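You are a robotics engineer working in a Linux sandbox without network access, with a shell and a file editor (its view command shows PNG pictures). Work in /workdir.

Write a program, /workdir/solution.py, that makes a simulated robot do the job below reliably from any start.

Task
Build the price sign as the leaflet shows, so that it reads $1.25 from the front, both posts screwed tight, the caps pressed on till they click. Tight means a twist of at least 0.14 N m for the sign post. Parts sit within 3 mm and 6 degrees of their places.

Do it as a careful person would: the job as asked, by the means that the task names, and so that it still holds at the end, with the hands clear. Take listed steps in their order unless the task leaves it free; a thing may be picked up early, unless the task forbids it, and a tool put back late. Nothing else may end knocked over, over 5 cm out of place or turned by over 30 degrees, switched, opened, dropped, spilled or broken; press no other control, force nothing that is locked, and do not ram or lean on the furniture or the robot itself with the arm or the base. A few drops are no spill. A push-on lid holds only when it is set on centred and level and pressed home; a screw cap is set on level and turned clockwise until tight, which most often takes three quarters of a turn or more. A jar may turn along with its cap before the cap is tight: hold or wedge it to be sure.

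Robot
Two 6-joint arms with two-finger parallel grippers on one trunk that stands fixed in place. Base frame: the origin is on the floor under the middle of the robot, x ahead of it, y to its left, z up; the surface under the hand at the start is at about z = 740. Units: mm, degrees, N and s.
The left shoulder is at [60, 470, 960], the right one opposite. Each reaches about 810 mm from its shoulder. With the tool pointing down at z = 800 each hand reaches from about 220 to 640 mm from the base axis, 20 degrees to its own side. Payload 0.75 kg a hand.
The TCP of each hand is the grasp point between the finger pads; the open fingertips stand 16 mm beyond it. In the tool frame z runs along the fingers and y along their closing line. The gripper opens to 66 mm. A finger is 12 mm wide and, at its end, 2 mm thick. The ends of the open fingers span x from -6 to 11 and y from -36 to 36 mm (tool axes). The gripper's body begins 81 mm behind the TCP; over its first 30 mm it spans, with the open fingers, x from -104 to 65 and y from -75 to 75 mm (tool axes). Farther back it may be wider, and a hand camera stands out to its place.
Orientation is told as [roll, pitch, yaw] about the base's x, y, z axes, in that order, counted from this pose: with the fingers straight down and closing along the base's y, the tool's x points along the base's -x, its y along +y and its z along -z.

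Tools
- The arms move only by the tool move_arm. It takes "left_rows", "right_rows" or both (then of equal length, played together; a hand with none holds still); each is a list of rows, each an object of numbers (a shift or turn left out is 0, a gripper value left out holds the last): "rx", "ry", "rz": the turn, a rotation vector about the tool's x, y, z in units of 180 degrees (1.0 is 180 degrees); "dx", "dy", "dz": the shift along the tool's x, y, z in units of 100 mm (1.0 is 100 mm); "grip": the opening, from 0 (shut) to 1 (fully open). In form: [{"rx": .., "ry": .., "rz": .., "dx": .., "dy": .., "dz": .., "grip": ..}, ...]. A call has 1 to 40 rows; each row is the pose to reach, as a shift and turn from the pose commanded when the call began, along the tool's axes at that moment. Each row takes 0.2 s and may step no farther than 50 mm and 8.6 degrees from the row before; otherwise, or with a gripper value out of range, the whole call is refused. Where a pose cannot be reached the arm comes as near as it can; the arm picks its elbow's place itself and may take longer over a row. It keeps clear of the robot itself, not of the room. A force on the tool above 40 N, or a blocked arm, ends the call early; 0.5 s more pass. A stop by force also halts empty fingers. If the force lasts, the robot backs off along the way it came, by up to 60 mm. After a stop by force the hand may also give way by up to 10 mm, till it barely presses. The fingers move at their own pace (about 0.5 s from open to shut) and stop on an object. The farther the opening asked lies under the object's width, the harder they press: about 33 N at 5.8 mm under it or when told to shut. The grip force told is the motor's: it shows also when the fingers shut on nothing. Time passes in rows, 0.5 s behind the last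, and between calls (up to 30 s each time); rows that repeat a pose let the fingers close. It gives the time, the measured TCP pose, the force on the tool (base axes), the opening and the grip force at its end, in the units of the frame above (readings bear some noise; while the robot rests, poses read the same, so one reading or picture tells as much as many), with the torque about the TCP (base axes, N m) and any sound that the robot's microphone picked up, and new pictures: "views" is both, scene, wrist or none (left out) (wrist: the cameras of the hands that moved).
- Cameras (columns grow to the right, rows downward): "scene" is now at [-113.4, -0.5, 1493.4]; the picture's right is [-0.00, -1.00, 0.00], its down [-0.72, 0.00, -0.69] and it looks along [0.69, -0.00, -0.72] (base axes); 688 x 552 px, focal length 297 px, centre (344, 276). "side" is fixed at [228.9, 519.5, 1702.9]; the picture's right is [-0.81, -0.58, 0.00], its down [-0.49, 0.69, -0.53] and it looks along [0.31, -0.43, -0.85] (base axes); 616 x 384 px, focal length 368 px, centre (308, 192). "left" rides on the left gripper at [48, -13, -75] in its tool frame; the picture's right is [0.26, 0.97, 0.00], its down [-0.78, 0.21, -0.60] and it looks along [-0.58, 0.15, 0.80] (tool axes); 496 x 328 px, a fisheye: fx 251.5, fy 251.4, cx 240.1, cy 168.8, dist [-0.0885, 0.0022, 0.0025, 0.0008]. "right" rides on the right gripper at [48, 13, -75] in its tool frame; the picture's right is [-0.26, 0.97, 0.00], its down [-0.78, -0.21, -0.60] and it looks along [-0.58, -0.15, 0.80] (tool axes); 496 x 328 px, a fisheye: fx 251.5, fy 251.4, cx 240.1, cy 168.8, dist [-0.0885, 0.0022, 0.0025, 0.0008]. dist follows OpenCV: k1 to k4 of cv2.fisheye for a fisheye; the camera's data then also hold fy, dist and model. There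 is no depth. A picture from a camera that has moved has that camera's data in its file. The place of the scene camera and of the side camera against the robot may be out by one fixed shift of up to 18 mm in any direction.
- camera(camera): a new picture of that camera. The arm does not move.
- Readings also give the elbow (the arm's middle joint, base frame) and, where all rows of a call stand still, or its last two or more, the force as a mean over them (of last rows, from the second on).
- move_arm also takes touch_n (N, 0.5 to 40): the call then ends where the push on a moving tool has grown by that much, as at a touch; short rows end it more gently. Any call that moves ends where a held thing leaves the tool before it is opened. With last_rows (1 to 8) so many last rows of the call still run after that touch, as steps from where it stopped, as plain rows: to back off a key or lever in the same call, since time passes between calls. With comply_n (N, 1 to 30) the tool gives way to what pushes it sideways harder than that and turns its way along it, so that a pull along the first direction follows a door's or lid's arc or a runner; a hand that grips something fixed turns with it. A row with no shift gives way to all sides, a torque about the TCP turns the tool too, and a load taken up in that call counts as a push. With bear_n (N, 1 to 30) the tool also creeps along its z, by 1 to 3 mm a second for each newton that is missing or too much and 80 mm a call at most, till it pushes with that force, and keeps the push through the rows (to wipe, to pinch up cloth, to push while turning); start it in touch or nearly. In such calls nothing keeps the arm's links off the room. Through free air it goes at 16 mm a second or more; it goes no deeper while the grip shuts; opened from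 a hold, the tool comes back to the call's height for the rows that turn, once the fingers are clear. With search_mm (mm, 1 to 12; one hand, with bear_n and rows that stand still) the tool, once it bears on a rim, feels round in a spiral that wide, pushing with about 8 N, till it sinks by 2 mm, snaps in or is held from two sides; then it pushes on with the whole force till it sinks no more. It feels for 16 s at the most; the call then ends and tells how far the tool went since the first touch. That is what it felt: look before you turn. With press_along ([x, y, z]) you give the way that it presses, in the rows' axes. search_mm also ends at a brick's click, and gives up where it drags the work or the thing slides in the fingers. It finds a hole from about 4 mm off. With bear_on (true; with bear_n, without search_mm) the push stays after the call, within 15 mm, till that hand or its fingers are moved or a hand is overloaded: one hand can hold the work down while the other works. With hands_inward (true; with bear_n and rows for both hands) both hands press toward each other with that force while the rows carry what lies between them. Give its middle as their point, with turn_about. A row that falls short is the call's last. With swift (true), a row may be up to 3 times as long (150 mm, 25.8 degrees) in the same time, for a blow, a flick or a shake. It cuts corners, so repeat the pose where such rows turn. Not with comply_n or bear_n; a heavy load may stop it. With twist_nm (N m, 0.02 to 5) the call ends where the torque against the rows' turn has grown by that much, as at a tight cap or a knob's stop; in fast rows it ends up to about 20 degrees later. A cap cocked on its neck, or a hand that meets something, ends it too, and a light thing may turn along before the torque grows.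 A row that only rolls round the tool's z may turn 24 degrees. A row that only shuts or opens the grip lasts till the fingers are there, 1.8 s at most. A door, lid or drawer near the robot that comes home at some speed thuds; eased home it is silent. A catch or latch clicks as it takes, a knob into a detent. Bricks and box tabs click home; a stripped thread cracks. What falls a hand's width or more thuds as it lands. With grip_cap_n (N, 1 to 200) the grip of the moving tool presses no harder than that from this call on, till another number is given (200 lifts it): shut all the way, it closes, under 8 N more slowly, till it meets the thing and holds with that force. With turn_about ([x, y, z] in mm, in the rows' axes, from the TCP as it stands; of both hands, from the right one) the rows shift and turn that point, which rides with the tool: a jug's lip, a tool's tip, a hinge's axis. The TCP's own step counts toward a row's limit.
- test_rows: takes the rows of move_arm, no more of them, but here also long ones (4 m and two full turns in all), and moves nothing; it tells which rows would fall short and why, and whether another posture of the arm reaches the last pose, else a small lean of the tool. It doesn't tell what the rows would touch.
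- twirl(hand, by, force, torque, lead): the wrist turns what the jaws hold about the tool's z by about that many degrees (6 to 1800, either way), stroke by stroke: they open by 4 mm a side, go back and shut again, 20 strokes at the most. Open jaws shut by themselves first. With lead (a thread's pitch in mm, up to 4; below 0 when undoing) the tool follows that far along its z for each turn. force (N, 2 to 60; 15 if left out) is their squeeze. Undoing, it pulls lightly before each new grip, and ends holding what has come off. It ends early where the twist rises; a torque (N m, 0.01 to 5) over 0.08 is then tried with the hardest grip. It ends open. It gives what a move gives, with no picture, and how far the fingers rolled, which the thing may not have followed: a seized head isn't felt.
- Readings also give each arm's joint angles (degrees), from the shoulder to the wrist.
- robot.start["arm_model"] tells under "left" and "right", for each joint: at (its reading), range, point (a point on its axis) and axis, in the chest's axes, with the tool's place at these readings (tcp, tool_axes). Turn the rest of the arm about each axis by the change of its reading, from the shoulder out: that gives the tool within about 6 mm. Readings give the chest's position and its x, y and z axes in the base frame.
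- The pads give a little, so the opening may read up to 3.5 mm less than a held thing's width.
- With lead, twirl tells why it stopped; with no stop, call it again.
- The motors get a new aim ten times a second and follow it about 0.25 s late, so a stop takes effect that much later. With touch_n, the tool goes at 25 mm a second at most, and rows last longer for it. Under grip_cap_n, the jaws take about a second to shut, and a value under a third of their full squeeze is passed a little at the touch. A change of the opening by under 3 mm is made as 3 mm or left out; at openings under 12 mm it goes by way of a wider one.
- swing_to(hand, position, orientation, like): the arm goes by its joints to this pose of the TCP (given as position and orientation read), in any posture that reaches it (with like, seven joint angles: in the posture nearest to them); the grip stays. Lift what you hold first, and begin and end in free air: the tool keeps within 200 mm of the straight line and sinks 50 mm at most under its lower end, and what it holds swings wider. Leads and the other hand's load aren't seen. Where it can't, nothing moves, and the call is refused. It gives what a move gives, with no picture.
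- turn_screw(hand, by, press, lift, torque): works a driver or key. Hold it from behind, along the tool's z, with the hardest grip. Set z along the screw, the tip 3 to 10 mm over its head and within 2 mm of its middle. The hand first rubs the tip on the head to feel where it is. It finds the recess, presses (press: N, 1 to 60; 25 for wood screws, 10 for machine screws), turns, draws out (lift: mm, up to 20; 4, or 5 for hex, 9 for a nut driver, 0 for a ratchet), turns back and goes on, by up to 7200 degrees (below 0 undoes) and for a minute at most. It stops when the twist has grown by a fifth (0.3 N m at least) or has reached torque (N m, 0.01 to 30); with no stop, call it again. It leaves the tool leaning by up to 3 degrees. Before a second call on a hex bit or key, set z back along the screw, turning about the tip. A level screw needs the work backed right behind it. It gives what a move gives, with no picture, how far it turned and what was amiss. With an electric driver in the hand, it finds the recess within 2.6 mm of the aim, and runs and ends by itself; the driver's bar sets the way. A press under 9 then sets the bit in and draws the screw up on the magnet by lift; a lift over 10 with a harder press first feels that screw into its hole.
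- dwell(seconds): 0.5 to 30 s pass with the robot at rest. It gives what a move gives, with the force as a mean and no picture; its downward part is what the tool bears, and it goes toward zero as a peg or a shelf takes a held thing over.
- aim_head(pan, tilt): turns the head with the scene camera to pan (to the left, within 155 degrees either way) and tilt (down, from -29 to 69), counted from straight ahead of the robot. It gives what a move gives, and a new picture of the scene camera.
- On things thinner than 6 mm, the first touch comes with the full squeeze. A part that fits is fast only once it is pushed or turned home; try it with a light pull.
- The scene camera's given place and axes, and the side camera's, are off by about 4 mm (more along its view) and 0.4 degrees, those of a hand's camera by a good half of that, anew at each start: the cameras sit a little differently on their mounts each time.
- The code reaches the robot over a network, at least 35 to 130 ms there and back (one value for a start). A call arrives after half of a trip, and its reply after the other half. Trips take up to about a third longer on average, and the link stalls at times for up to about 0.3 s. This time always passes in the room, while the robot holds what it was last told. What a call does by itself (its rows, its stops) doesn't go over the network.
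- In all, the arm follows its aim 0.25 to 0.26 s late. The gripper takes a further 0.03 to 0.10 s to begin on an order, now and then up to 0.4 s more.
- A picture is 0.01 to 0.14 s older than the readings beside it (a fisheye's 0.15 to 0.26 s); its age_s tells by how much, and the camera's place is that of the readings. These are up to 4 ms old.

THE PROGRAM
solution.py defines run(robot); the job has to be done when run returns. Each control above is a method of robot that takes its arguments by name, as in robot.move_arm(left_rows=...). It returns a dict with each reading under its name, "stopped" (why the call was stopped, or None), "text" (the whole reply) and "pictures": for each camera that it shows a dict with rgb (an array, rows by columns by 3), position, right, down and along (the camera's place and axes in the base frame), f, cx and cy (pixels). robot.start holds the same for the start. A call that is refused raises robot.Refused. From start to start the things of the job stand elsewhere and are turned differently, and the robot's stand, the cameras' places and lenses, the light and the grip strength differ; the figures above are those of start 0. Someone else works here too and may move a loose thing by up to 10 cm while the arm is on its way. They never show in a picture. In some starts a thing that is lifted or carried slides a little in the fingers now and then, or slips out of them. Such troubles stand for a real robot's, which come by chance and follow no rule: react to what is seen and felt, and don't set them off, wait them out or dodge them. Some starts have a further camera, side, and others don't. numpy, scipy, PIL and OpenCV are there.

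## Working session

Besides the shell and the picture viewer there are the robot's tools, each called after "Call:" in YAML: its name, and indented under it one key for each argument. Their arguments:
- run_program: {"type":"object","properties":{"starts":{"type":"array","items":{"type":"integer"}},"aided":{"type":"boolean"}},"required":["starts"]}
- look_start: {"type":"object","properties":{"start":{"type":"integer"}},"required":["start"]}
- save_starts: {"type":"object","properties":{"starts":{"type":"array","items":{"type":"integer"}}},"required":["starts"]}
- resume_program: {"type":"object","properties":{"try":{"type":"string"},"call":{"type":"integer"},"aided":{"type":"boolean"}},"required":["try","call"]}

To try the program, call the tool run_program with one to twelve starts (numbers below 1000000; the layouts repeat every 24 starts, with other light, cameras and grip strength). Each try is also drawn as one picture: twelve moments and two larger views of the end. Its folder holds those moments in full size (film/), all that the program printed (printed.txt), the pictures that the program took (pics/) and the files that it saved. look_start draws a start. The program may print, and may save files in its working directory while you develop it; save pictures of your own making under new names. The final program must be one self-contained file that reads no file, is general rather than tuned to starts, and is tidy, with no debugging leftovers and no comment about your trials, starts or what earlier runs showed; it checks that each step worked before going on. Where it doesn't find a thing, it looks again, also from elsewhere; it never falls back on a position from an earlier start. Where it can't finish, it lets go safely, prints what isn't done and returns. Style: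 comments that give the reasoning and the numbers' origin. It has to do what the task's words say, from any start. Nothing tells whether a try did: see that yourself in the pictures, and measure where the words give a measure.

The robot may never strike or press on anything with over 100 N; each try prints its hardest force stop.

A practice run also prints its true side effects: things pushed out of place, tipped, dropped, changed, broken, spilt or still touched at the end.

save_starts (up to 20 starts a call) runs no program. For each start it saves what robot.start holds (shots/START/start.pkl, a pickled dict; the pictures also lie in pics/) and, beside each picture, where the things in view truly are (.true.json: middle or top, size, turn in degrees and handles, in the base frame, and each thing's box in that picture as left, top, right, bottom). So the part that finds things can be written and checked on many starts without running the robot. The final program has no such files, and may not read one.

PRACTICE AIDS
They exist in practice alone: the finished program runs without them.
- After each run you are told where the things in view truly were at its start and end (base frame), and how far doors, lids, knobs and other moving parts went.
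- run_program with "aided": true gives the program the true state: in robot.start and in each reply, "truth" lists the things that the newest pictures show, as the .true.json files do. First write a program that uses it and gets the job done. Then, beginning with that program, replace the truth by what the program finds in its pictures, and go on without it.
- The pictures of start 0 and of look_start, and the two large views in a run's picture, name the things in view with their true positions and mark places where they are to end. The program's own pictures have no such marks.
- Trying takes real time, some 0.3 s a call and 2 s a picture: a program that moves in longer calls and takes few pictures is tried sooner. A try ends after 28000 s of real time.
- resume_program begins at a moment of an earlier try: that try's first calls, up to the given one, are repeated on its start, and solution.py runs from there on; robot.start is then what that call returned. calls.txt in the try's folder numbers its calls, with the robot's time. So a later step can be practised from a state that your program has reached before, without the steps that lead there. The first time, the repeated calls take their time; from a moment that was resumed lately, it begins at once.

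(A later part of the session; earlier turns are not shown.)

View /workdir/runs/024_start125/film.png

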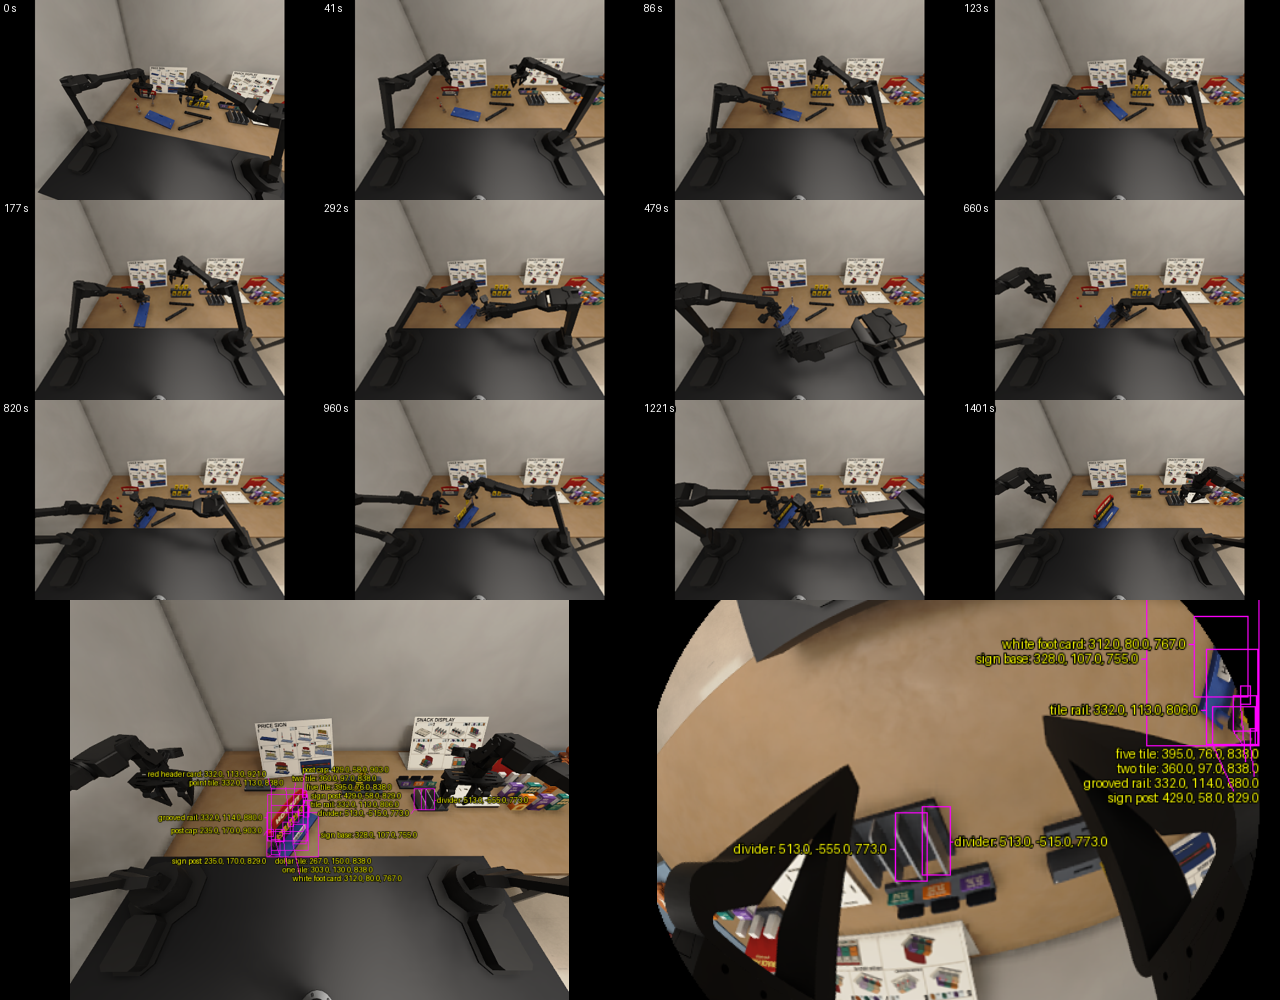

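```bash
cd /workdir && grep -H '^!!' runs/02[0-4]_*/log.txt | sed -E 's/runs\/([0-9]+)_start([0-9]+)\/log.txt:!! #[0-9]+ t=[0-9.]+ /\1 \2 /' | cut -c1-150 | uniq -c | head -90
```

```text
      1 020 60 the header card: a straight move is out of reach @ slot_header fetch_for fetch take close_in slide
      1 020 61 the foot card: the foot card is not where it was @ slot_foot_card settle is_home confirm
      3 020 61 the foot card: the foot card is not where it was @ slot_foot_card placed is_home confirm
      1 020 64 the tile rail: the tile rail is not where it was @ hang_rail fetch_for fetch take close_in confirm
      4 020 65 the tile '$': no grip on the tile suits @ slot_tile fetch_for fetch
      4 020 65 the tile '.': no grip on the point tile suits @ slot_tile fetch_for fetch
      1 020 65 the tile '5': a straight move is out of reach @ slot_tile enter enter steer slide
      3 020 65 the tile '5': a pose is out of the right arm's reach @ slot_tile bring travel
      1 020 65 while clearing the hands: the tile is not where it was @ relocate set_down confirm
      1 020 66 bringing the base within reach: the base is not where it was @ <lambda> place_base pull confirm
      1 020 66 the header card: the header card does not go in @ slot_header enter enter
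      1 020 69 the tile rail: the tile rail is not where it was @ hang_rail fetch_for fetch relocate take close_in confirm
      1 020 69 the header card: the header card is not where it was @ slot_header settle is_home confirm
      3 020 69 the header card: the header card is not where it was @ slot_header placed is_home confirm
      2 020 69 the foot card: the base is not where it was @ slot_foot_card bring check_seat
      2 020 69 the foot card: no grip on the foot card suits @ slot_foot_card fetch_for fetch
      1 020 69 while clearing the hands: the foot card is not where it was @ relocate set_down check_hold confirm
      1 020 71 the tile rail: the tile rail is not where it was @ hang_rail fetch_for fetch relocate take close_in confirm
      1 021 72 setting the header upright: the header card is not where it was @ right_header close_in confirm
      1 021 74 bringing the grooved rail within reach: the grooved rail is not where it was @ gather_rail relocate take close_in confirm
      1 021 76 bringing the base within reach: the base is not where it was @ <lambda> place_base pull confirm
      1 021 81 setting the header upright: the header card is not where it was @ right_header close_in confirm
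      4 021 82 setting the header upright: the header card is not where it was @ right_header close_in confirm
      4 021 82 the foot card: no grip on the foot card suits @ slot_foot_card fetch_for fetch
      4 021 82 a last look at the header: the header card is not where it was @ right_header close_in confirm
      1 021 83 bringing the base within reach: the base is not where it was @ <lambda> place_base pull confirm
      1 022 84 screwing on the right post: the post is not where it was @ mount_post fetch_for fetch take check_hold confirm
      1 022 84 screwing on the right post: the post ran into something @ mount_post bring
      1 022 86 the right cap: the cap is not where it was @ press_cap fetch_for fetch take close_in confirm
      1 022 87 the tile rail: the tile rail has slipped out @ hang_rail fetch_for fetch take check_hold
      1 022 88 the right cap: the cap is not where it was @ press_cap fetch_for fetch take close_in confirm
      6 022 90 bringing the base within reach: something is no longer where it was @ <lambda> place_base
      1 022 93 bringing the base within reach: the base is not where it was @ <lambda> place_base pull confirm
      1 022 93 the tile rail: the tile rail is not where it was @ hang_rail fetch_for fetch relocate take close_in confirm
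      1 022 94 the tile rail: the tile rail is not where it was @ hang_rail fetch_for fetch relocate take close_in confirm
      1 023 109 bringing the base within reach: the base is not where it was @ <lambda> place_base pull confirm
      1 023 109 the tile rail: the right arm was stopped: stopped in row 5 (right hand): the held thing left the tool; the commanded pose is now the measured 
      1 023 109 the header card: a straight move is out of reach @ slot_header fetch_for fetch take close_in slide
      6 023 112 screwing on the right post: no grip on the post suits @ mount_post fetch_for fetch
      6 023 113 screwing on the right post: the post cannot be moved from where it is @ mount_post fetch_for fetch relocate
      2 023 114 bringing the base within reach: the base is not where it was @ <lambda> place_base pull confirm
      1 024 124 bringing the base within reach: the base is not where it was @ <lambda> place_base pull confirm
      1 024 127 the left cap: the cap is not where it was @ press_cap fetch_for fetch take close_in confirm
      1 024 128 bringing the base within reach: the base is not where it was @ <lambda> place_base pull confirm
      1 024 129 bringing the base within reach: the tile rail is not where it was @ <lambda> place_base clear_away relocate take close_in confirm
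      1 024 131 the tile rail: the tile rail is not where it was @ hang_rail fetch_for fetch take close_in confirm
```

```bash
cd /workdir && grep -H 'left the tool' runs/0*/log.txt | sed -E 's/runs\/([0-9]+)_start([0-9]+)\/log.txt: +/\1 \2 /' | cut -c1-100; grep -h "heard" runs/0*/log.txt | sed -E 's/.*(heard[^\/]*).*/\1/' | sort | uniq -c
```

```text
010 0 #46 t=59.0 move_arm {} -> p[322.4, 160.9, 771.9] o[0.1, 1.9, -51.3] F[0.1, 0.5, -0.4] T[0.14, 
011 0 #60 t=64.6 move_arm {} -> p[341.8, 151.5, 773.0] o[0.2, 1.4, -52.1] F[-0.3, 0.4, 0.6] T[0.02, 
013 14 #25 t=31.6 move_arm {} -> p[276.7, 153.7, 773.0] o[-2.3, 2.4, -101.1] F[-0.2, 0.3, 0.2] T[0.1
016 25 #77 t=111.4 move_arm left {} -> p[601.0, 177.8, 773.1] F[0.4, 0.3, 1.1] T[0.21, 0.07, 0.1] w0
016 25 #96 t=137.1 move_arm left {} -> p[531.7, 174.6, 772.9] F[-0.8, 0.4, -0.9] T[-0.03, -0.18, -0.
016 27 #419 t=639.6 move_arm right {} -> p[342.8, -60.1, 859.7] F[-0.5, -1.5, -0.7] T[0.09, -0.18, 0
runs/016_start27/log.txt:!! #420 t=640.4 the tile rail: the right arm was stopped: stopped in row 8 
016 38 #62 t=103.2 move_arm left {} -> p[244.0, 170.1, 773.1] F[1.5, 0.4, 0.1] T[0.19, 0.05, -0.02] 
016 47 #355 t=556.3 move_arm left {} -> p[293.6, 7.8, 785.1] F[-2.7, 4.9, 0.9] T[-0.2, -0.08, -0.03]
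018 48 #83 t=140.0 move_arm left {} -> p[309.0, 163.4, 769.5] F[-0.8, 0.5, -0.1] T[0.07, -0.02, -0.0
018 48 #112 t=185.5 move_arm left {} -> p[262.4, 196.6, 771.6] F[-1.7, 1.9, -0.6] T[-0.21, -0.11, 0.
018 55 #604 t=848.2 move_arm right {} -> p[352.4, -172.8, 786.4] F[1.5, 2.5, -0.4] T[-0.01, -0.03, 0
018 55 #629 t=890.2 move_arm right {} -> p[361.7, -131.5, 838.7] F[2.4, 2.8, 0.4] T[-0.08, 0.16, -0.
runs/018_start55/log.txt:!! #630 t=891.0 bringing the grooved rail within reach: the right arm was s
020 66 #204 t=312.7 move_arm left {} -> p[528.0, 46.5, 786.8] F[-2.1, 1.9, -0.6] T[-0.14, -0.2, -0.0
020 69 #49 t=79.5 move_arm left {} -> p[262.6, 67.7, 774.6] F[-0.6, 1.5, 0.0] T[-0.1, -0.1, -0.05] w
021 76 #53 t=79.2 move_arm left {} -> p[376.3, 152.0, 771.3] F[1.3, -2.0, 0.2] T[0.17, 0.15, -0.04] 
021 76 #94 t=126.7 move_arm left {} -> p[578.3, 125.2, 778.7] F[2.6, -1.0, -0.3] T[0.17, 0.12, -0.04
021 76 #114 t=150.3 move_arm left {} -> p[552.5, 134.0, 779.9] F[6.6, -4.6, -0.8] T[0.16, 0.08, -0.1
021 80 #110 t=177.3 move_arm left {} -> p[394.3, 7.1, 776.7] F[-1.2, 0.8, 0.1] T[-0.06, 0.06, 0.05] 
021 83 #109 t=172.3 move_arm left {} -> p[480.7, 43.9, 777.0] F[-1.3, 2.7, 0.7] T[-0.19, -0.04, 0.01
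022 86 #56 t=102.4 move_arm left {} -> p[329.0, 152.4, 772.9] F[0.1, -0.6, -0.4] T[-0.03, -0.07, -0.
022 87 #414 t=658.2 move_arm left {} -> p[300.2, -18.6, 785.3] F[1.3, -4.7, 0.7] T[0.26, 0.09, -0.04
022 93 #44 t=79.0 move_arm left {} -> p[280.5, 81.7, 771.3] F[-1.8, 2.7, -0.1] T[-0.17, -0.18, -0.06
023 109 #88 t=132.3 move_arm left {} -> p[461.8, 60.9, 785.5] F[-0.9, 2.2, -0.4] T[-0.1, -0.13, -0.0
023 109 #392 t=616.4 move_arm right {} -> p[390.1, -250.6, 832.3] F[1.8, 0.9, -0.1] T[-0.06, 0.25, -
runs/023_start109/log.txt:!! #393 t=617.2 the tile rail: the right arm was stopped: stopped in row 5
023 110 #39 t=67.0 move_arm left {} -> p[334.6, 162.8, 770.9] F[-0.5, -0.2, -1.4] T[0.02, -0.05, -0.
023 114 #82 t=132.9 move_arm left {} -> p[628.8, 84.9, 794.3] F[-1.5, 0.7, 0.1] T[0.01, 0.09, 0.03] 
023 114 #270 t=396.3 move_arm left {} -> p[500.6, 14.3, 782.9] F[-1.7, 2.5, 0.2] T[0.19, 0.08, 0.07]
024 121 #75 t=119.5 move_arm left {} -> p[512.8, 173.0, 773.2] F[-4.0, 2.2, -0.2] T[-0.19, -0.2, 0.0
024 121 #104 t=163.9 move_arm left {} -> p[279.7, 172.1, 773.6] F[-0.6, -0.1, 1.0] T[0.19, 0.11, -0.
024 124 #56 t=89.0 move_arm left {} -> p[380.5, 152.6, 772.0] F[1.1, -1.2, 0.9] T[0.18, 0.13, -0.05]
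024 124 #96 t=140.9 move_arm left {} -> p[589.3, 127.8, 775.3] F[3.1, -1.8, 0.5] T[0.1, 0.19, 0.11] 
024 124 #113 t=163.2 move_arm left {} -> p[578.5, 126.5, 778.5] F[8.1, -6.1, 0.0] T[0.21, 0.23, -0.0
024 124 #129 t=183.1 move_arm left {} -> p[567.0, 132.1, 778.4] F[8.2, -4.7, 1.3] T[0.2, 0.16, -0.06
024 128 #147 t=226.1 move_arm left {} -> p[508.7, 97.1, 774.9] F[-6.0, 4.8, 0.2] T[-0.12, -0.2, -0.0
024 131 #97 t=172.7 move_arm left {} -> p[523.5, 90.3, 778.4] F[-0.8, 0.8, 0.3] T[-0.02, -0.07, -0.0
    126 heard: snap
      2 heard: snap 
      1 heard: thud
```

```bash
cd /workdir && for x in "016 27 419" "018 55 604" "018 55 629" "022 87 414" "023 109 392"; do set -- $x; echo "--- $x"; n=$(grep -n "^  #$3 " runs/$1_start$2/log.txt | head -1 | cut -d: -f1); sed -n "$((n-9)),$((n+22))p" runs/$1_start$2/log.txt | grep -E "take|clasp|set_down|left the tool|search|!!" | sed -E 's/np\.float64|array//g; s/ +/ /g' | cut -c1-220; done
```

```text
--- 016 27 419
 <clasp #415 t=633.2 ('tile rail', 21.4, 32.8)
 <take #418 t=635.9 (21.4, '[1.00 0.29 -0.09 0.68 0.30 -0.04]')
 >set_down #418 t=635.9 ('right', 'tile rail', ([300., -20., -75.]))
 #419 t=639.6 move_arm right {} -> p[342.8, -60.1, 859.7] F[-0.5, -1.5, -0.7] T[0.09, -0.18, 0.03] w0.0 | stops so far: 1 / stopped in row 8 (right hand): the held thing left the tool; the commanded pose is now the measu
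!! #420 t=640.4 the tile rail: the right arm was stopped: stopped in row 8 (right hand): the held thing left the tool; the commanded pose is now the measured one @ hang_rail fetch_for fetch relocate set_down travel
 <search #424 t=643.3 ('tile rail', False, '')
 <search #424 t=643.3 ('tile rail', True, 'est [334.7 -65.9 750.2] true@424 [335.0, -64.0, 750.0] yaw 75.0 tilt 0')
 >take #427 t=653.1 ('left', 'tile rail', ([20., 0., 11.]), 180, 0, 'est [333.3 -71.1 750.2] true@427 [335.0, -64.0, 750.0] yaw 75.0 tilt 0')
--- 018 55 604
 >take #592 t=827.2 ('right', 'grooved rail', ([ 0., 0., 11.]), 0, 0, 'est [ 352.2 -177. 751.2] true@592 [352.0, -173.0, 751.0] yaw 110.0 tilt 0')
 <clasp #603 t=845.6 ('grooved rail', 21.6, 33.5)
 #604 t=848.2 move_arm right {} -> p[352.4, -172.8, 786.4] F[1.5, 2.5, -0.4] T[-0.01, -0.03, 0.04] w0.0 | stopped in row 6 (right hand): the held thing left the tool; the commanded pose is now the measured one
!! #605 t=849.1 bringing the grooved rail within reach: the grooved rail has slipped out @ gather_rail relocate take check_hold
 <search #609 t=852.3 ('grooved rail', False, '')
 <search #609 t=852.3 ('grooved rail', False, '')
 <search #612 t=864.4 ('grooved rail', True, 'est [ 361. -173.5 751.1] true@612 [361.0, -170.0, 751.0] yaw 108.0 tilt 0')
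 >take #615 t=870.8 ('right', 'grooved rail', ([ 0., 0., 11.]), 0, 0, 'est [ 360.8 -173.3 751.1] true@615 [361.0, -170.0, 751.0] yaw 108.0 tilt 0')
 <clasp #625 t=883.8 ('grooved rail', 21.6, 33.0)
 <take #628 t=886.8 (21.6, '[2.35 0.48 0.55 1.08 0.24 0.02]')
 >set_down #628 t=886.8 ('right', 'grooved rail', ([300., -40., -60.]))
 #629 t=890.2 move_arm right {} -> p[361.7, -131.5, 838.7] F[2.4, 2.8, 0.4] T[-0.08, 0.16, -0.02] w0.0 | stopped in row 8 (right hand): the held thing left the tool; the commanded pose is now the measured one
!! #630 t=891.0 bringing the grooved rail within reach: the right arm was stopped: stopped in row 8 (right hand): the held thing left the tool; the commanded pose is now the measured one @ gather_rail relocate set_down t
--- 018 55 629
 >take #615 t=870.8 ('right', 'grooved rail', ([ 0., 0., 11.]), 0, 0, 'est [ 360.8 -173.3 751.1] true@615 [361.0, -170.0, 751.0] yaw 108.0 tilt 0')
 <clasp #625 t=883.8 ('grooved rail', 21.6, 33.0)
 <take #628 t=886.8 (21.6, '[2.35 0.48 0.55 1.08 0.24 0.02]')
 >set_down #628 t=886.8 ('right', 'grooved rail', ([300., -40., -60.]))
 #629 t=890.2 move_arm right {} -> p[361.7, -131.5, 838.7] F[2.4, 2.8, 0.4] T[-0.08, 0.16, -0.02] w0.0 | stopped in row 8 (right hand): the held thing left the tool; the commanded pose is now the measured one
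!! #630 t=891.0 bringing the grooved rail within reach: the right arm was stopped: stopped in row 8 (right hand): the held thing left the tool; the commanded pose is now the measured one @ gather_rail relocate set_down t
 <search #634 t=894.2 ('grooved rail', False, '')
 <search #634 t=894.2 ('grooved rail', True, 'est [370.8 -81.7 751.2]')
 <search #645 t=920.2 ('grooved rail', True, 'est [ 362.3 -148.5 751.2] true@645 [362.0, -144.0, 751.0] yaw 83.0 tilt 0')
 >take #648 t=926.7 ('right', 'grooved rail', ([ 0., 0., 11.]), 0, 0, 'est [ 362.4 -148.6 751.2] true@648 [362.0, -144.0, 751.0] yaw 83.0 tilt 0')
 <clasp #658 t=940.8 ('grooved rail', 21.6, 32.8)
--- 022 87 414
 <take #391 t=617.0 (21.4, '[0.73 -0.02 -2.48 0.86 -0.19 -0.01]')
 >set_down #391 t=617.0 ('right', 'tile rail', ([300., -20., -60.]))
 >take #400 t=633.1 ('left', 'tile rail', ([ 0., 0., 11.]), 0, 15, 'est [298.7 -19.4 750.2]')
 <clasp #413 t=655.9 ('tile rail', 21.0, 32.7)
 #414 t=658.2 move_arm left {} -> p[300.2, -18.6, 785.3] F[1.3, -4.7, 0.7] T[0.26, 0.09, -0.04] w0.0 | stopped in row 6 (left hand): the held thing left the tool; the commanded pose is now the measured one
!! #415 t=658.9 the tile rail: the tile rail has slipped out @ hang_rail fetch_for fetch take check_hold
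 <search #419 t=661.9 ('tile rail', False, '')
 <search #419 t=661.9 ('tile rail', True, 'est [297.1 -17.5 750.2]')
 >take #422 t=672.0 ('left', 'tile rail', ([ 0., 0., 11.]), 180, 15, 'est [298.2 -17.5 750.2]')
 <clasp #432 t=684.8 ('tile rail', 21.4, 32.7)
 <take #435 t=687.6 (21.4, '[-0.96 -0.44 0.13 -0.96 -0.41 0.60]')
--- 023 109 392
 >take #378 t=595.9 ('right', 'tile rail', ([ 0., 0., 11.]), 0, 0, 'est [ 390.5 -268.3 749.9]')
 <clasp #388 t=610.8 ('tile rail', 21.4, 33.1)
 <take #391 t=613.7 (21.4, '[-0.02 0.42 -1.23 -1.57 0.93 0.55]')
 >set_down #391 t=613.7 ('right', 'tile rail', ([300., -40., -60.]))
 #392 t=616.4 move_arm right {} -> p[390.1, -250.6, 832.3] F[1.8, 0.9, -0.1] T[-0.06, 0.25, -0.02] w0.0 | stopped in row 5 (right hand): the held thing left the tool; the commanded pose is now the measured one
!! #393 t=617.2 the tile rail: the right arm was stopped: stopped in row 5 (right hand): the held thing left the tool; the commanded pose is now the measured one @ hang_rail fetch_for fetch relocate set_down travel
 <search #397 t=620.3 ('tile rail', False, '')
 <search #397 t=620.3 ('tile rail', True, 'est [ 392.7 -276. 750.2]')
 >take #400 t=628.8 ('right', 'tile rail', ([ 0., 0., 11.]), 0, 0, 'est [ 395.5 -266.9 750.2]')
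 <clasp #411 t=642.3 ('tile rail', 21.4, 33.1)
 <take #414 t=645.2 (21.4, '[-0.43 0.36 -1.33 -1.53 0.72 0.42]')
 >set_down #414 t=645.2 ('right', 'tile rail', ([300., -40., -60.]))
 >take #423 t=661.9 ('left', 'tile rail', ([-20., 0., 11.]), 0, 0, 'est [300.7 -39.2 750.2]')
```

```bash
cd /workdir && cat src/b_shapes.py src/c_view.py src/e_parts.py
```

```text
# ---------------------------------------------------------------------------
# Shapes: the edges that a thing shows and the solids with which it hides others.
# ---------------------------------------------------------------------------

BLUE, YELLOW, RED, DARK, WHITE, CHROME, SLATE = range(7)
EDGE_STEP = 2.0


class Shape:
    """Edge samples (point, tangent, the normals of the two faces, stuff, is a hole's rim),
    upright round bodies, whose outline depends on the viewpoint, and the solids that hide and collide."""

    def __init__(self):
        self.edges = np.zeros((0, 14))
        self.rounds = np.zeros((0, 7))  # x, y, radius, z, the normal's radial and z part, stuff
        self.hulls = []
        self.drums = []
        self.skin = np.zeros((0, 3))  # points on the solids
        self.grazing = 0.02  # the cosine at which a face must be seen for its edges to count

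    def _add(self, points, tangents, first, second, stuff, hole=False):
        n = len(points)
        parts = [np.broadcast_to(v, (n, 3)) for v in (points, tangents, first, second)]
        self.edges = np.vstack([self.edges, np.hstack(parts + [np.tile([stuff, hole], (n, 1))])])

    def line(self, a, b, first, second, stuff, hole=False):
        a, b = np.array(a, float), np.array(b, float)
        n = max(1, int(length(b - a) / EDGE_STEP) - 1)
        shares = (np.arange(n) + 1) / (n + 1)
        self._add(a + shares[:, None] * (b - a), unit(b - a), unit(first), unit(second), stuff, hole)

    def rim(self, x, y, z, radius, facing, stuff, hole=False, step=EDGE_STEP):
        a = np.linspace(0, 2 * np.pi, max(16, int(2 * np.pi * radius / step)), endpoint=False)
        out = np.c_[np.cos(a), np.sin(a), 0 * a]
        self._add(out * radius + (x, y, z), np.cross(UP, out), UP * facing, -out if hole else out, stuff, hole)

    def box(self, low, high, stuff):
        corners, axes = np.array([low, high], float), np.eye(3)
        for j, k in ((1, 2), (2, 0), (0, 1)):
            for u, v in itertools.product((0, 1), repeat=2):
                ends = corners.copy()
                ends[:, j], ends[:, k] = corners[u, j], corners[v, k]
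                self.line(*ends, axes[j] * (2 * u - 1), axes[k] * (2 * v - 1), stuff)
        return self.block(*corners.T)

    def block(self, xs, ys, zs, step=6.0):
        return self.solid(list(itertools.product(xs, ys, zs)), step)

    def solid(self, corners, step=6.0):
        hull = ConvexHull(corners)
        self.hulls.append(np.unique(hull.equations.round(6), axis=0))
        pairs = {tuple(sorted(pair)) for face in hull.simplices for pair in itertools.combinations(face, 2)}
        for a, b in hull.points[np.array(sorted(pairs))]:
            self._cover(np.linspace(a, b, int(length(b - a) / step) + 2))
        return self

    def pillar(self, x, y, radius, low, high):
        self.drums.append((x, y, radius, low, high))
        self._cover([(x + radius * np.cos(a), y + radius * np.sin(a), z) for a in np.arange(12) * np.pi / 6
                     for z in np.linspace(low, high, int((high - low) / 8) + 2)])
        return self

    def _cover(self, points):
        self.skin = np.unique(np.vstack([self.skin, points]).round(3), axis=0)
        self.low, self.high = self.skin.min(0), self.skin.max(0)

    def slot(self, x, y, z, long, wide, stuff):
        """Only its long sides: the chamfered ends seem to move with the light."""
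        for s in (-1, 1):
            self.line((x - long / 2, y + s * wide / 2, z), (x + long / 2, y + s * wide / 2, z),
                      UP, (0, -s, 0), stuff, True)

    def lathe(self, x, y, profile, stuff):
        """A smooth round surface through the (radius, z) points of profile, listed upward."""
        profile = np.array(profile, float)
        along = unit(np.gradient(profile, axis=0))
        n = len(profile)
        self.rounds = np.vstack([self.rounds, np.c_[np.tile([x, y], (n, 1)), profile, along[:, 1], -along[:, 0],
                                                    np.full(n, stuff)]])

    def drum(self, x, y, radius, low, high, stuff):
        heights = np.linspace(low, high, max(4, int((high - low) / EDGE_STEP) + 1))[1:-1]
        self.lathe(x, y, [(radius, z) for z in heights], stuff)
        self.rim(x, y, low, radius, -1, stuff)
        self.rim(x, y, high, radius, 1, stuff)
        return self.pillar(x, y, radius, low, high)

    def plate(self, outline, thick, stuff):
        """A card standing in the x-z plane; outline runs anticlockwise seen from the front (-y)."""
        points = np.array([(x, 0, z) for x, z in outline], float)
        half = np.array([0, thick / 2, 0])
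        self.grazing = 0.3  # seen at a flatter angle, its lettering passes for its edge
        for a, b in zip(points, np.roll(points, -1, axis=0)):
            out = np.array([b[2] - a[2], 0, a[0] - b[0]])
            for s in (-1, 1):
                self.line(a + s * half, b + s * half, (0, s, 0), out, stuff)
        return self

    def join(self, other, at):
        """Takes on the edges of another shape, shifted to at, and what it hides."""
        x, y, z = at
        self.edges = np.vstack([self.edges, other.edges + np.r_[at, np.zeros(11)]])
        self.rounds = np.vstack([self.rounds, other.rounds + (x, y, 0, z, 0, 0, 0)])
        self.hulls += [np.c_[faces[:, :3], faces[:, 3] - faces[:, :3] @ at] for faces in other.hulls]
        self.drums += [np.add(drum, (x, y, 0, z, z)) for drum in other.drums]

    def seen_from(self, eye):
        """Edges facing the eye: points, tangents, outward directions, stuff, kind (0 outline, 1 crease, 2 hole)."""
        P, T, A, B = (self.edges[:, i:i + 3] for i in (0, 3, 6, 9))
        sight = unit(eye - P)
        a, b = np.sum(A * sight, 1), np.sum(B * sight, 1)
        hole = self.edges[:, 13] > 0
        keep = np.where(hole, a > 0.15, np.maximum(a, b) > self.grazing)
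        kind = np.where(hole, 2, np.minimum(a, b) > 0.02)
        # Across a crease or a hole's rim "outward" points from the first face to the second.
        out = np.where((kind == 0)[:, None], A + B, B - A * (kind == 1)[:, None])
        found = [np.c_[P, T, out, self.edges[:, 12], kind][keep]]
        x, y, radius, z, radial, rising, stuff = self.rounds.T
        far, bearing = np.hypot(eye[0] - x, eye[1] - y), np.arctan2(eye[1] - y, eye[0] - x)
        cosine = (radial * radius + rising * (z - eye[2])) / np.maximum(radial * far, 1e-6)
        for s in (-1, 1):
            angle = bearing + s * np.arccos(np.clip(cosine, -1, 1))
            P = np.c_[x + radius * np.cos(angle), y + radius * np.sin(angle), z]
            N = np.c_[radial * np.cos(angle), radial * np.sin(angle), rising]
            found.append(np.c_[P, unit(np.cross(N, eye - P)), N, stuff, 0 * z][np.abs(cosine) < 1])
        return np.vstack(found)

    def hides(self, eye, points, grow):
        """Which of the points lie behind or in a solid that is grown by so many mm."""
        ray = points - eye
        ray = np.where(np.abs(ray) < 1e-9, 1e-9, ray)
        hidden = np.zeros(len(points), bool)
        for faces in self.hulls:
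            rate = ray @ faces[:, :3].T
            t = (grow - faces[:, :3] @ eye - faces[:, 3]) / np.where(rate == 0, 1e-12, rate)
            enter, leave = np.where(rate < 0, t, -np.inf).max(1), np.where(rate < 0, np.inf, t).min(1)
            hidden |= (enter < np.minimum(leave, 1)) & (leave > 0)
        for x, y, radius, low, high in self.drums:
            offset = eye[:2] - (x, y)
            a, b = np.sum(ray[:, :2] ** 2, 1), ray[:, :2] @ offset
            square = b * b - a * (offset @ offset - (radius + grow) ** 2)
            root = np.sqrt(np.maximum(square, 0))
            t = np.stack([(low - grow - eye[2]) / ray[:, 2], (high + grow - eye[2]) / ray[:, 2]])
            enter, leave = np.maximum(t.min(0), (-b - root) / a), np.minimum(t.max(0), (-b + root) / a)
            hidden |= (square > 0) & (enter < np.minimum(leave, 1)) & (leave > 0)
        return hidden

    def distance(self, points, far):
        """A lower bound of the points' least distance from the solids, at most far."""
        points = points[np.all((points > self.low - far) & (points < self.high + far), 1)]
        if not len(points):
            return far
        found = [(points @ faces[:, :3].T + faces[:, 3]).max(1).min() for faces in self.hulls]
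        for x, y, radius, low, high in self.drums:
            found.append(np.maximum(length(points[:, :2] - (x, y)) - radius,
                                    np.abs(points[:, 2] - (low + high) / 2) - (high - low) / 2).min())
        return min(far, *found)


def clearance(ours, theirs, far):
    """The least distance, at most far, between two lists of (shape, pose)."""
    if not ours or not theirs:
        return far
    centres = np.array([carry(T, (shape.low + shape.high) / 2) for shape, T in theirs])
    radii = np.array([length(shape.high - shape.low) / 2 for shape, _ in theirs])
    for shape, T in ours:
        back = inverse(T)
        outside = np.maximum(np.maximum(shape.low - carry(back, centres), carry(back, centres) - shape.high), 0)
        for i in np.flatnonzero(length(outside) - radii < far):
            other, there = theirs[i][0], back @ theirs[i][1]
            far = min(shape.distance(carry(there, other.skin), far), other.distance(carry(inverse(there), shape.skin), far))
            if far < -5:
                return far
    return far


# ---------------------------------------------------------------------------
# Pictures, and fitting shapes to the edges in them.
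# ---------------------------------------------------------------------------

GAMMA = 2.2


def ramp(value, low, high):
    return np.clip((value - low) / (high - low), 0.0, 1.0)


def traits(rgb):
    """For each stuff a number that is high on it; ratios, so that the light's strength drops out."""
    r, g, b = rgb[..., 0], rgb[..., 1], rgb[..., 2]
    blue = (b - r) / (b + r + 20)
    dark = -np.log((r + g + b) / 3 + 12)
    red = (r - np.maximum(g, b) - 0.7 * np.maximum(g - b, 0)) / (r + g + 20)  # near 0 on the table's wood
    return np.stack([blue, (np.minimum(r, g) - b) / (g + b + 20), red, dark, np.log(np.minimum(r, b) + 12),
                     0 * r, blue + 0.3 * dark], -1)


class View:
    """One picture with its lens."""

    def __init__(self, picture):
        self.rgb = np.asarray(picture["rgb"], np.float32)
        self.height, self.width = self.rgb.shape[:2]
        # The lens blurs light, not pixel values, so edges lie true only with the gamma taken out.
        self.light = cv2.GaussianBlur(self.rgb ** GAMMA, (0, 0), 0.6)
        self.f = np.array([picture["f"], picture.get("fy", picture["f"])])
        self.dist = picture.get("dist")
        self.centre = np.array([picture["cx"], picture["cy"]]) - (0.5 if self.dist is None else 0.0)
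        u, _, v = np.linalg.svd(np.array([picture["right"], picture["down"], picture["along"]], float).T)
        self.given = pose(picture["position"], u @ v)
        self.likeness = None
        self.usable = np.zeros((self.height, self.width), bool)
        self.usable[3:-3, 3:-3] = True
        if self.dist is not None:
            rows, columns = np.mgrid[:self.height, :self.width]
            self.usable &= np.hypot(columns - self.centre[0], rows - self.centre[1]) < 245  # the image circle

    def _bent(self, angle):
        return angle * np.polyval(np.r_[self.dist[::-1], 1.0], angle * angle)

    def project(self, P):
        if self.dist is None:
            return P[..., :2] / np.maximum(P[..., 2:], 1e-3) * self.f + self.centre
        radius = np.maximum(length(P[..., :2]), 1e-9)
        angle = np.minimum(np.arctan2(radius, P[..., 2]), 1.5)
        return P[..., :2] * (self._bent(angle) / radius)[..., None] * self.f + self.centre

    def rays(self, pixels):
        d = (np.asarray(pixels, float) - self.centre) / self.f
        if self.dist is None:
            return unit(np.concatenate([d, np.ones_like(d[..., :1])], -1))
        angles = np.linspace(0, 1.5, 600)
        angle = np.interp(length(d), self._bent(angles), angles)[..., None]
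        return np.concatenate([unit(d) * np.sin(angle), np.cos(angle)], -1)

    def sees(self, pixels):
        u, v = np.round(pixels).astype(int).T
        inside = (u >= 0) & (u < self.width) & (v >= 0) & (v < self.height)
        return inside & self.usable[np.clip(v, 0, self.height - 1), np.clip(u, 0, self.width - 1)]

    def sample(self, image, pixels):
        pixels = pixels.astype(np.float32)
        return cv2.remap(image, pixels[..., 0], pixels[..., 1], cv2.INTER_LINEAR, borderMode=cv2.BORDER_REPLICATE)


class Outline:
    """The edge samples of one shape as a view should show them, and the edges found across each."""

    def __init__(self, view, shape, place, hiders=(), spacing=3.0):
        """place and the hiders' places are poses in the camera's frame."""
        self.view = view
        found = shape.seen_from(inverse(place)[:3, 3])
        P = carry(place, found[:, :3])
        pixels = view.project(P)
        keep = (P[:, 2] > 5) & view.sees(pixels)
        for other, where in ((shape, place), *hiders):
            back = inverse(where)
            keep[keep] = ~other.hides(back[:3, 3], carry(back, P[keep]), -0.25 if other is shape else 0.4)
        along = view.project(P + found[:, 3:6] @ place[:3, :3].T * 0.1) - pixels
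        keep &= length(along) * 10 * length(P) / view.f[0] > 0.2  # an edge seen end-on has no direction
        # One sample to a cell, as close neighbours tell the same.
        index = np.flatnonzero(keep)
        index = index[np.argsort(found[index, 10], kind="stable")]
        cells = np.floor(pixels[index] / spacing).astype(int)
        index = index[np.unique(cells[:, 0] * 4096 + cells[:, 1], return_index=True)[1]]
        found, P, self.pixels, along = found[index], P[index], pixels[index], unit(along[index])
        normal = np.c_[along[:, 1], -along[:, 0]]
        outward = view.project(P + found[:, 6:9] @ place[:3, :3].T * 0.1) - self.pixels
        self.normal = normal * np.where(np.sum(normal * outward, 1) < 0, -1, 1)[:, None]
        self.points, self.stuff, self.kind = found[:, :3], found[:, 9].astype(int), found[:, 10].astype(int)
        # Pixels along the normal for each mm and degree that the shape moves in its own axes.
        slope = np.stack([np.sum((view.project(P + axis * 0.1) - self.pixels) * self.normal, 1) * 10
                          for axis in place[:3, :3].T], 1)
        self.slope = np.c_[slope, np.radians(np.cross(self.points, slope))]

    def search(self, reach):
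        """For each sample the four likeliest edges within reach pixels: offsets and weights."""
        n, view = len(self.pixels), self.view
        self.offsets, self.weights = np.zeros((n, 4)), np.zeros((n, 4))
        if not n:
            return self
        steps = np.arange(-reach - 3.5, reach + 3.6, 0.5)
        line = self.pixels[:, None] + steps[None, :, None] * self.normal[:, None]
        side = (self.normal[:, ::-1] * (1, -1))[:, None]
        light = sum(view.sample(view.light, line + k * side) for k in (-1.2, 0, 1.2)) / 3

        def at(values, by):
            """The values so many pixels outward of each place that is tried for the edge."""
            return values[:, 6 + round(2 * by):len(steps) - 6 + round(2 * by)]

        before, middle, after = (length(at(light, by + 0.5) - at(light, by - 0.5)) for by in (-0.5, 0, 0.5))
        colour = light ** (1 / GAMMA)
        contrast = length(at(colour, 0.5) - at(colour, -0.5)) / np.sqrt(3)
        curve = np.minimum(before - 2 * middle + after, -1e-6)
        offsets = steps[6:-6] + np.clip((before - after) / (4 * curve), -0.25, 0.25)
        weights = ramp(contrast / np.sqrt((at(colour, -1.5) + at(colour, 1.5)).mean(2) / 2 + 25), 0.12, 0.7)
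        weights *= (middle >= before) & (middle > after) & view.sees(at(line, 0).reshape(-1, 2)).reshape(n, -1)
        # A bright background washes the colour out of a rim, so the stuff may show only farther in.
        trait = traits(colour)
        weights *= np.maximum(self._agreement(at(trait, -1.5), at(trait, 1.5)),
                              self._agreement(at(trait, -3), at(trait, 1.5)) * 0.6 * (self.kind == 0)[:, None])
        best = np.argsort(-weights, axis=1)[:, :4]
        self.offsets, self.weights = np.take_along_axis(offsets, best, 1), np.take_along_axis(weights, best, 1)
        return self

    def found(self):
        """The share of the samples that lie on an edge. Creases, which the light may hide, count less;
        a long thing that fits but for its ends lies elsewhere."""
        counts = np.where(self.kind == 0, 1.0, 0.2)
        hit = ramp((self.weights * (np.abs(self.offsets) < 1.0)).max(1), 0.05, 0.25)
        share, ends = hit @ counts / max(counts.sum(), 1.0), counts * (unit(self.slope[:, :3])[:, 0] ** 2 > 0.4)
        return float(min(share, hit @ ends / ends.sum() + 0.25) if ends.sum() > 8 else share)

    def _agreement(self, inside, outside):
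        """How well the traits on both sides of an edge suit the sample's stuff and kind."""
        stuff, kind = self.stuff[:, None], self.kind[:, None]
        own_in, own_out = (np.take_along_axis(t, stuff[..., None], 2)[..., 0] for t in (inside, outside))
        # Per stuff: the trait's value from which it is that stuff, and its drop at a clear outline.
        start = np.array([0.0, 0.25, 0.06, -5.0, 4.0, -9.0, -1.75])[stuff]
        width = np.array([0.12, 0.15, 0.08, 0.35, 0.4, 1.0, 0.12])[stuff]
        drop = np.array([0.12, 0.15, 0.1, 0.25, 0.2, 1.0, 0.1])[stuff]
        is_in, is_out = ramp(own_in, start, start + width), ramp(own_out, start, start + width)
        outline = np.where(stuff == CHROME, 0.7, is_in * (0.15 + 0.85 * ramp(own_in - own_out, 0.2 * drop, drop)))
        crease = 0.5 * is_in * is_out
        hole = is_in * ramp(outside[..., DARK] - inside[..., DARK], 0.05, 0.25)
        return np.choose(kind, [outline, crease, hole])


CLUTTER = 0.08  # the weight of "no edge of mine is here"
EDGE_NOISE = 0.9  # pixels; about twice an edge's scatter, as neighbouring samples err alike


def edge_likelihood(offsets, weights, moved, sigma):
    return weights * np.exp(-0.5 * ((offsets - moved[..., None]) / sigma) ** 2)


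def settle(slope, offsets, weights, mean, spread, start, sigmas, noise):
    """Expectation-maximisation: the step x, drawn from (mean, spread), that puts the samples on edges.
    Gives x, its covariance and a score."""
    x, prior = start, np.linalg.inv(spread)
    for sigma in sigmas:
        like = edge_likelihood(offsets, weights, slope @ x, sigma)
        share = like / (CLUTTER + like.sum(1, keepdims=True)) / max(noise, sigma) ** 2
        firmness = prior + (slope * share.sum(1)[:, None]).T @ slope
        x = np.linalg.solve(firmness, prior @ mean + slope.T @ (share * offsets).sum(1))
    like = edge_likelihood(offsets, weights, slope @ x, sigmas[-1])
    # Neighbouring samples are not independent, so the evidence is counted at a third.
    score = np.log1p(like.sum(1) / CLUTTER).sum() / 3 - 0.5 * (x - mean) @ prior @ (x - mean)
    return x, np.linalg.inv(firmness), score


def best_start(slope, offsets, weights, mean, spread, noise, tries=2500):
    """The best of many random steps from the prior, each of the most promising ones settled first."""
    rng = np.random.default_rng(0)
    steps = rng.standard_normal((tries, len(spread))) * rng.uniform(0.3, 1.3, (tries, 1))
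    root = np.linalg.cholesky(spread)
    steps[0] = np.linalg.solve(root, -mean)
    penalty = 0.5 * np.sum(steps ** 2, 1)
    steps = mean + steps @ root.T
    few = rng.permutation(len(slope))[:160]
    like = edge_likelihood(offsets[few], weights[few], steps @ slope[few].T, 2.5).sum(2)
    scores = np.log1p(like / CLUTTER).sum(1) / 3 - penalty
    results = [settle(slope, offsets, weights, mean, spread, steps[i], (3, 2.5, 2, 1.5, 1.2, 1, 0.8, 0.8), noise)
               for i in {0, *np.argsort(-scores)[:12]}]
    return max(results, key=lambda result: result[2])[0]


# ---------------------------------------------------------------------------
# The kit, measured from close pictures. A part's origin is the middle of its underside;
# x runs to the right of someone who reads the sign, y to its back, z up.
# ---------------------------------------------------------------------------

BASE_TOP = 15.0
STUD_X, STUD_Y, STUD_TOP = 112.0, 7.5, 30.0
FOOT_SLOT_Y = -32.5
POST_FOOT, POST_SHOULDER, POST_TOP = 40.0, 114.0, 146.0
RAIL_HEIGHT = {"tile rail": 20.0, "grooved rail": 22.0}
TILE_HEIGHT, TILE_THICK = 72.0, 6.0
SLOT_X = (-74.0, -33.0, 0.0, 33.0, 74.0)
PRICE = "$1.25"
ROUND = ("post", "cap")
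# What stands in the two holders: the tiles in their rack, of which one slot is narrow, and the cards in their stand.
CONTENTS = {"rack": [("point tile" if x == 78 else "tile", (x, 0, 4)) for x in (-78, -26, 26, 78)]
            + [("tile", (x, 65, 36)) for x in (-52, 0, 52)],
            "stand": [("header card", (0, 22, 4.5)), ("foot card", (0, -22, 4.5))]}


def base_shape():
    """Only the edges of its top: the glossy sides mirror the table and merge with their shadow."""
    corners = np.array([(1, 1, 1), (-1, 1, 1), (-1, -1, 1), (1, -1, 1)]) * (131.7, 47.2, BASE_TOP - 0.4)  # less the rounding
    shape = Shape().solid(np.vstack([corners, corners * (1, 1, 0)]))
    for a, b in zip(corners, np.roll(corners, -1, 0)):
        out = 0.01 * unit(np.cross(b - a, UP))
        shape.line(a, b, out + UP, out - UP, BLUE)
    shape.slot(0, FOOT_SLOT_Y, BASE_TOP, 42.5, 6.3, BLUE)
    for x in (-STUD_X, STUD_X):
        shape.drum(x, STUD_Y, 3.6, BASE_TOP, STUD_TOP - 1, CHROME)
    return shape


def rail_shape(height, bore, slots):
    shape = Shape().box((-98, -10.95, 0), (98, 10.95, height - 0.3), DARK)
    for side in (-1, 1):
        shape.drum(side * STUD_X, 0, 12, 0, height, DARK).rim(side * STUD_X, 0, height, bore, 1, DARK, True)
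        shape.block((side * 90, side * 108), (-8, 8), (0, height + 0.3))
    for x, long, wide in slots:
        shape.slot(x, 0, height, long, wide, DARK)
    return shape


def tile_shape(wide):
    return Shape().box((-wide / 2, -TILE_THICK / 2, 0), (wide / 2, TILE_THICK / 2, TILE_HEIGHT), YELLOW)


def cap_shape():
    dome = [(2.6 + 7.3 * np.cos(a), 14.7 + 7.3 * np.sin(a)) for a in np.radians(np.arange(0, 90, 1.5))]
    shape = Shape()
    shape.lathe(0, 0, [(9.9, z) for z in range(1, 15)] + dome, RED)
    shape.rim(0, 0, 0, 9.85, -1, RED, step=1.0)
    return shape.pillar(0, 0, 9.9, 0, 14.7).pillar(0, 0, 7, 14.7, 20.4).pillar(0, 0, 2.6, 20.4, 22)


def card_shape(top, tabs, tab_wide, tab_high, stuff):
    """top is the outline from the lower right corner round to the lower left one."""
    outline = list(top)
    shape = Shape().solid([(x, y, z) for x, z in top for y in (-2, 2)])
    for x in tabs:
        left, right = x - tab_wide / 2, x + tab_wide / 2
        outline += [(left, tab_high), (left, 0), (right, 0), (right, tab_high)]
        shape.block((left, right), (-2, 2), (0, tab_high))
    return shape.plate(outline, 4, stuff)


def mirrored(half):
    return list(half) + [(-x, z) for x, z in half[::-1] if x]


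SHAPES = {
    "base": base_shape(),
    "post": Shape().drum(0, 0, 13, 0, POST_FOOT, CHROME).drum(0, 0, 6.5, POST_FOOT, POST_SHOULDER, CHROME)
    .drum(0, 0, 3.95, POST_SHOULDER, POST_TOP, CHROME),
    "tile rail": rail_shape(RAIL_HEIGHT["tile rail"], 7.2, [(x, 37 if x else 21, 8.2) for x in SLOT_X]),
    "grooved rail": rail_shape(RAIL_HEIGHT["grooved rail"], 4.65, [(x, 31, 6.0) for x in (-49, 49)]),
    "tile": tile_shape(36),
    "point tile": tile_shape(20),
    "cap": cap_shape(),
    "header card": card_shape(mirrored([(95, 11)] + [(x, 81 - 14 * (x / 95) ** 2) for x in (95, 76, 57, 38, 19, 0)]),
                              (-50, 50), 31.5, 11, RED),
    "foot card": card_shape(mirrored([(42.2, 11), (45, 13.8), (45, 42.2), (42.2, 45)]), (0,), 41, 11, WHITE),
    "rack": Shape().box((-110, -17.7, 0), (110, 17.7, 17.2), SLATE).box((-110, 47.3, 0), (110, 82.7, 49), SLATE),
    "stand": Shape().box((-85.4, -37, 0), (85.4, 37, 14.7), SLATE),
}
```

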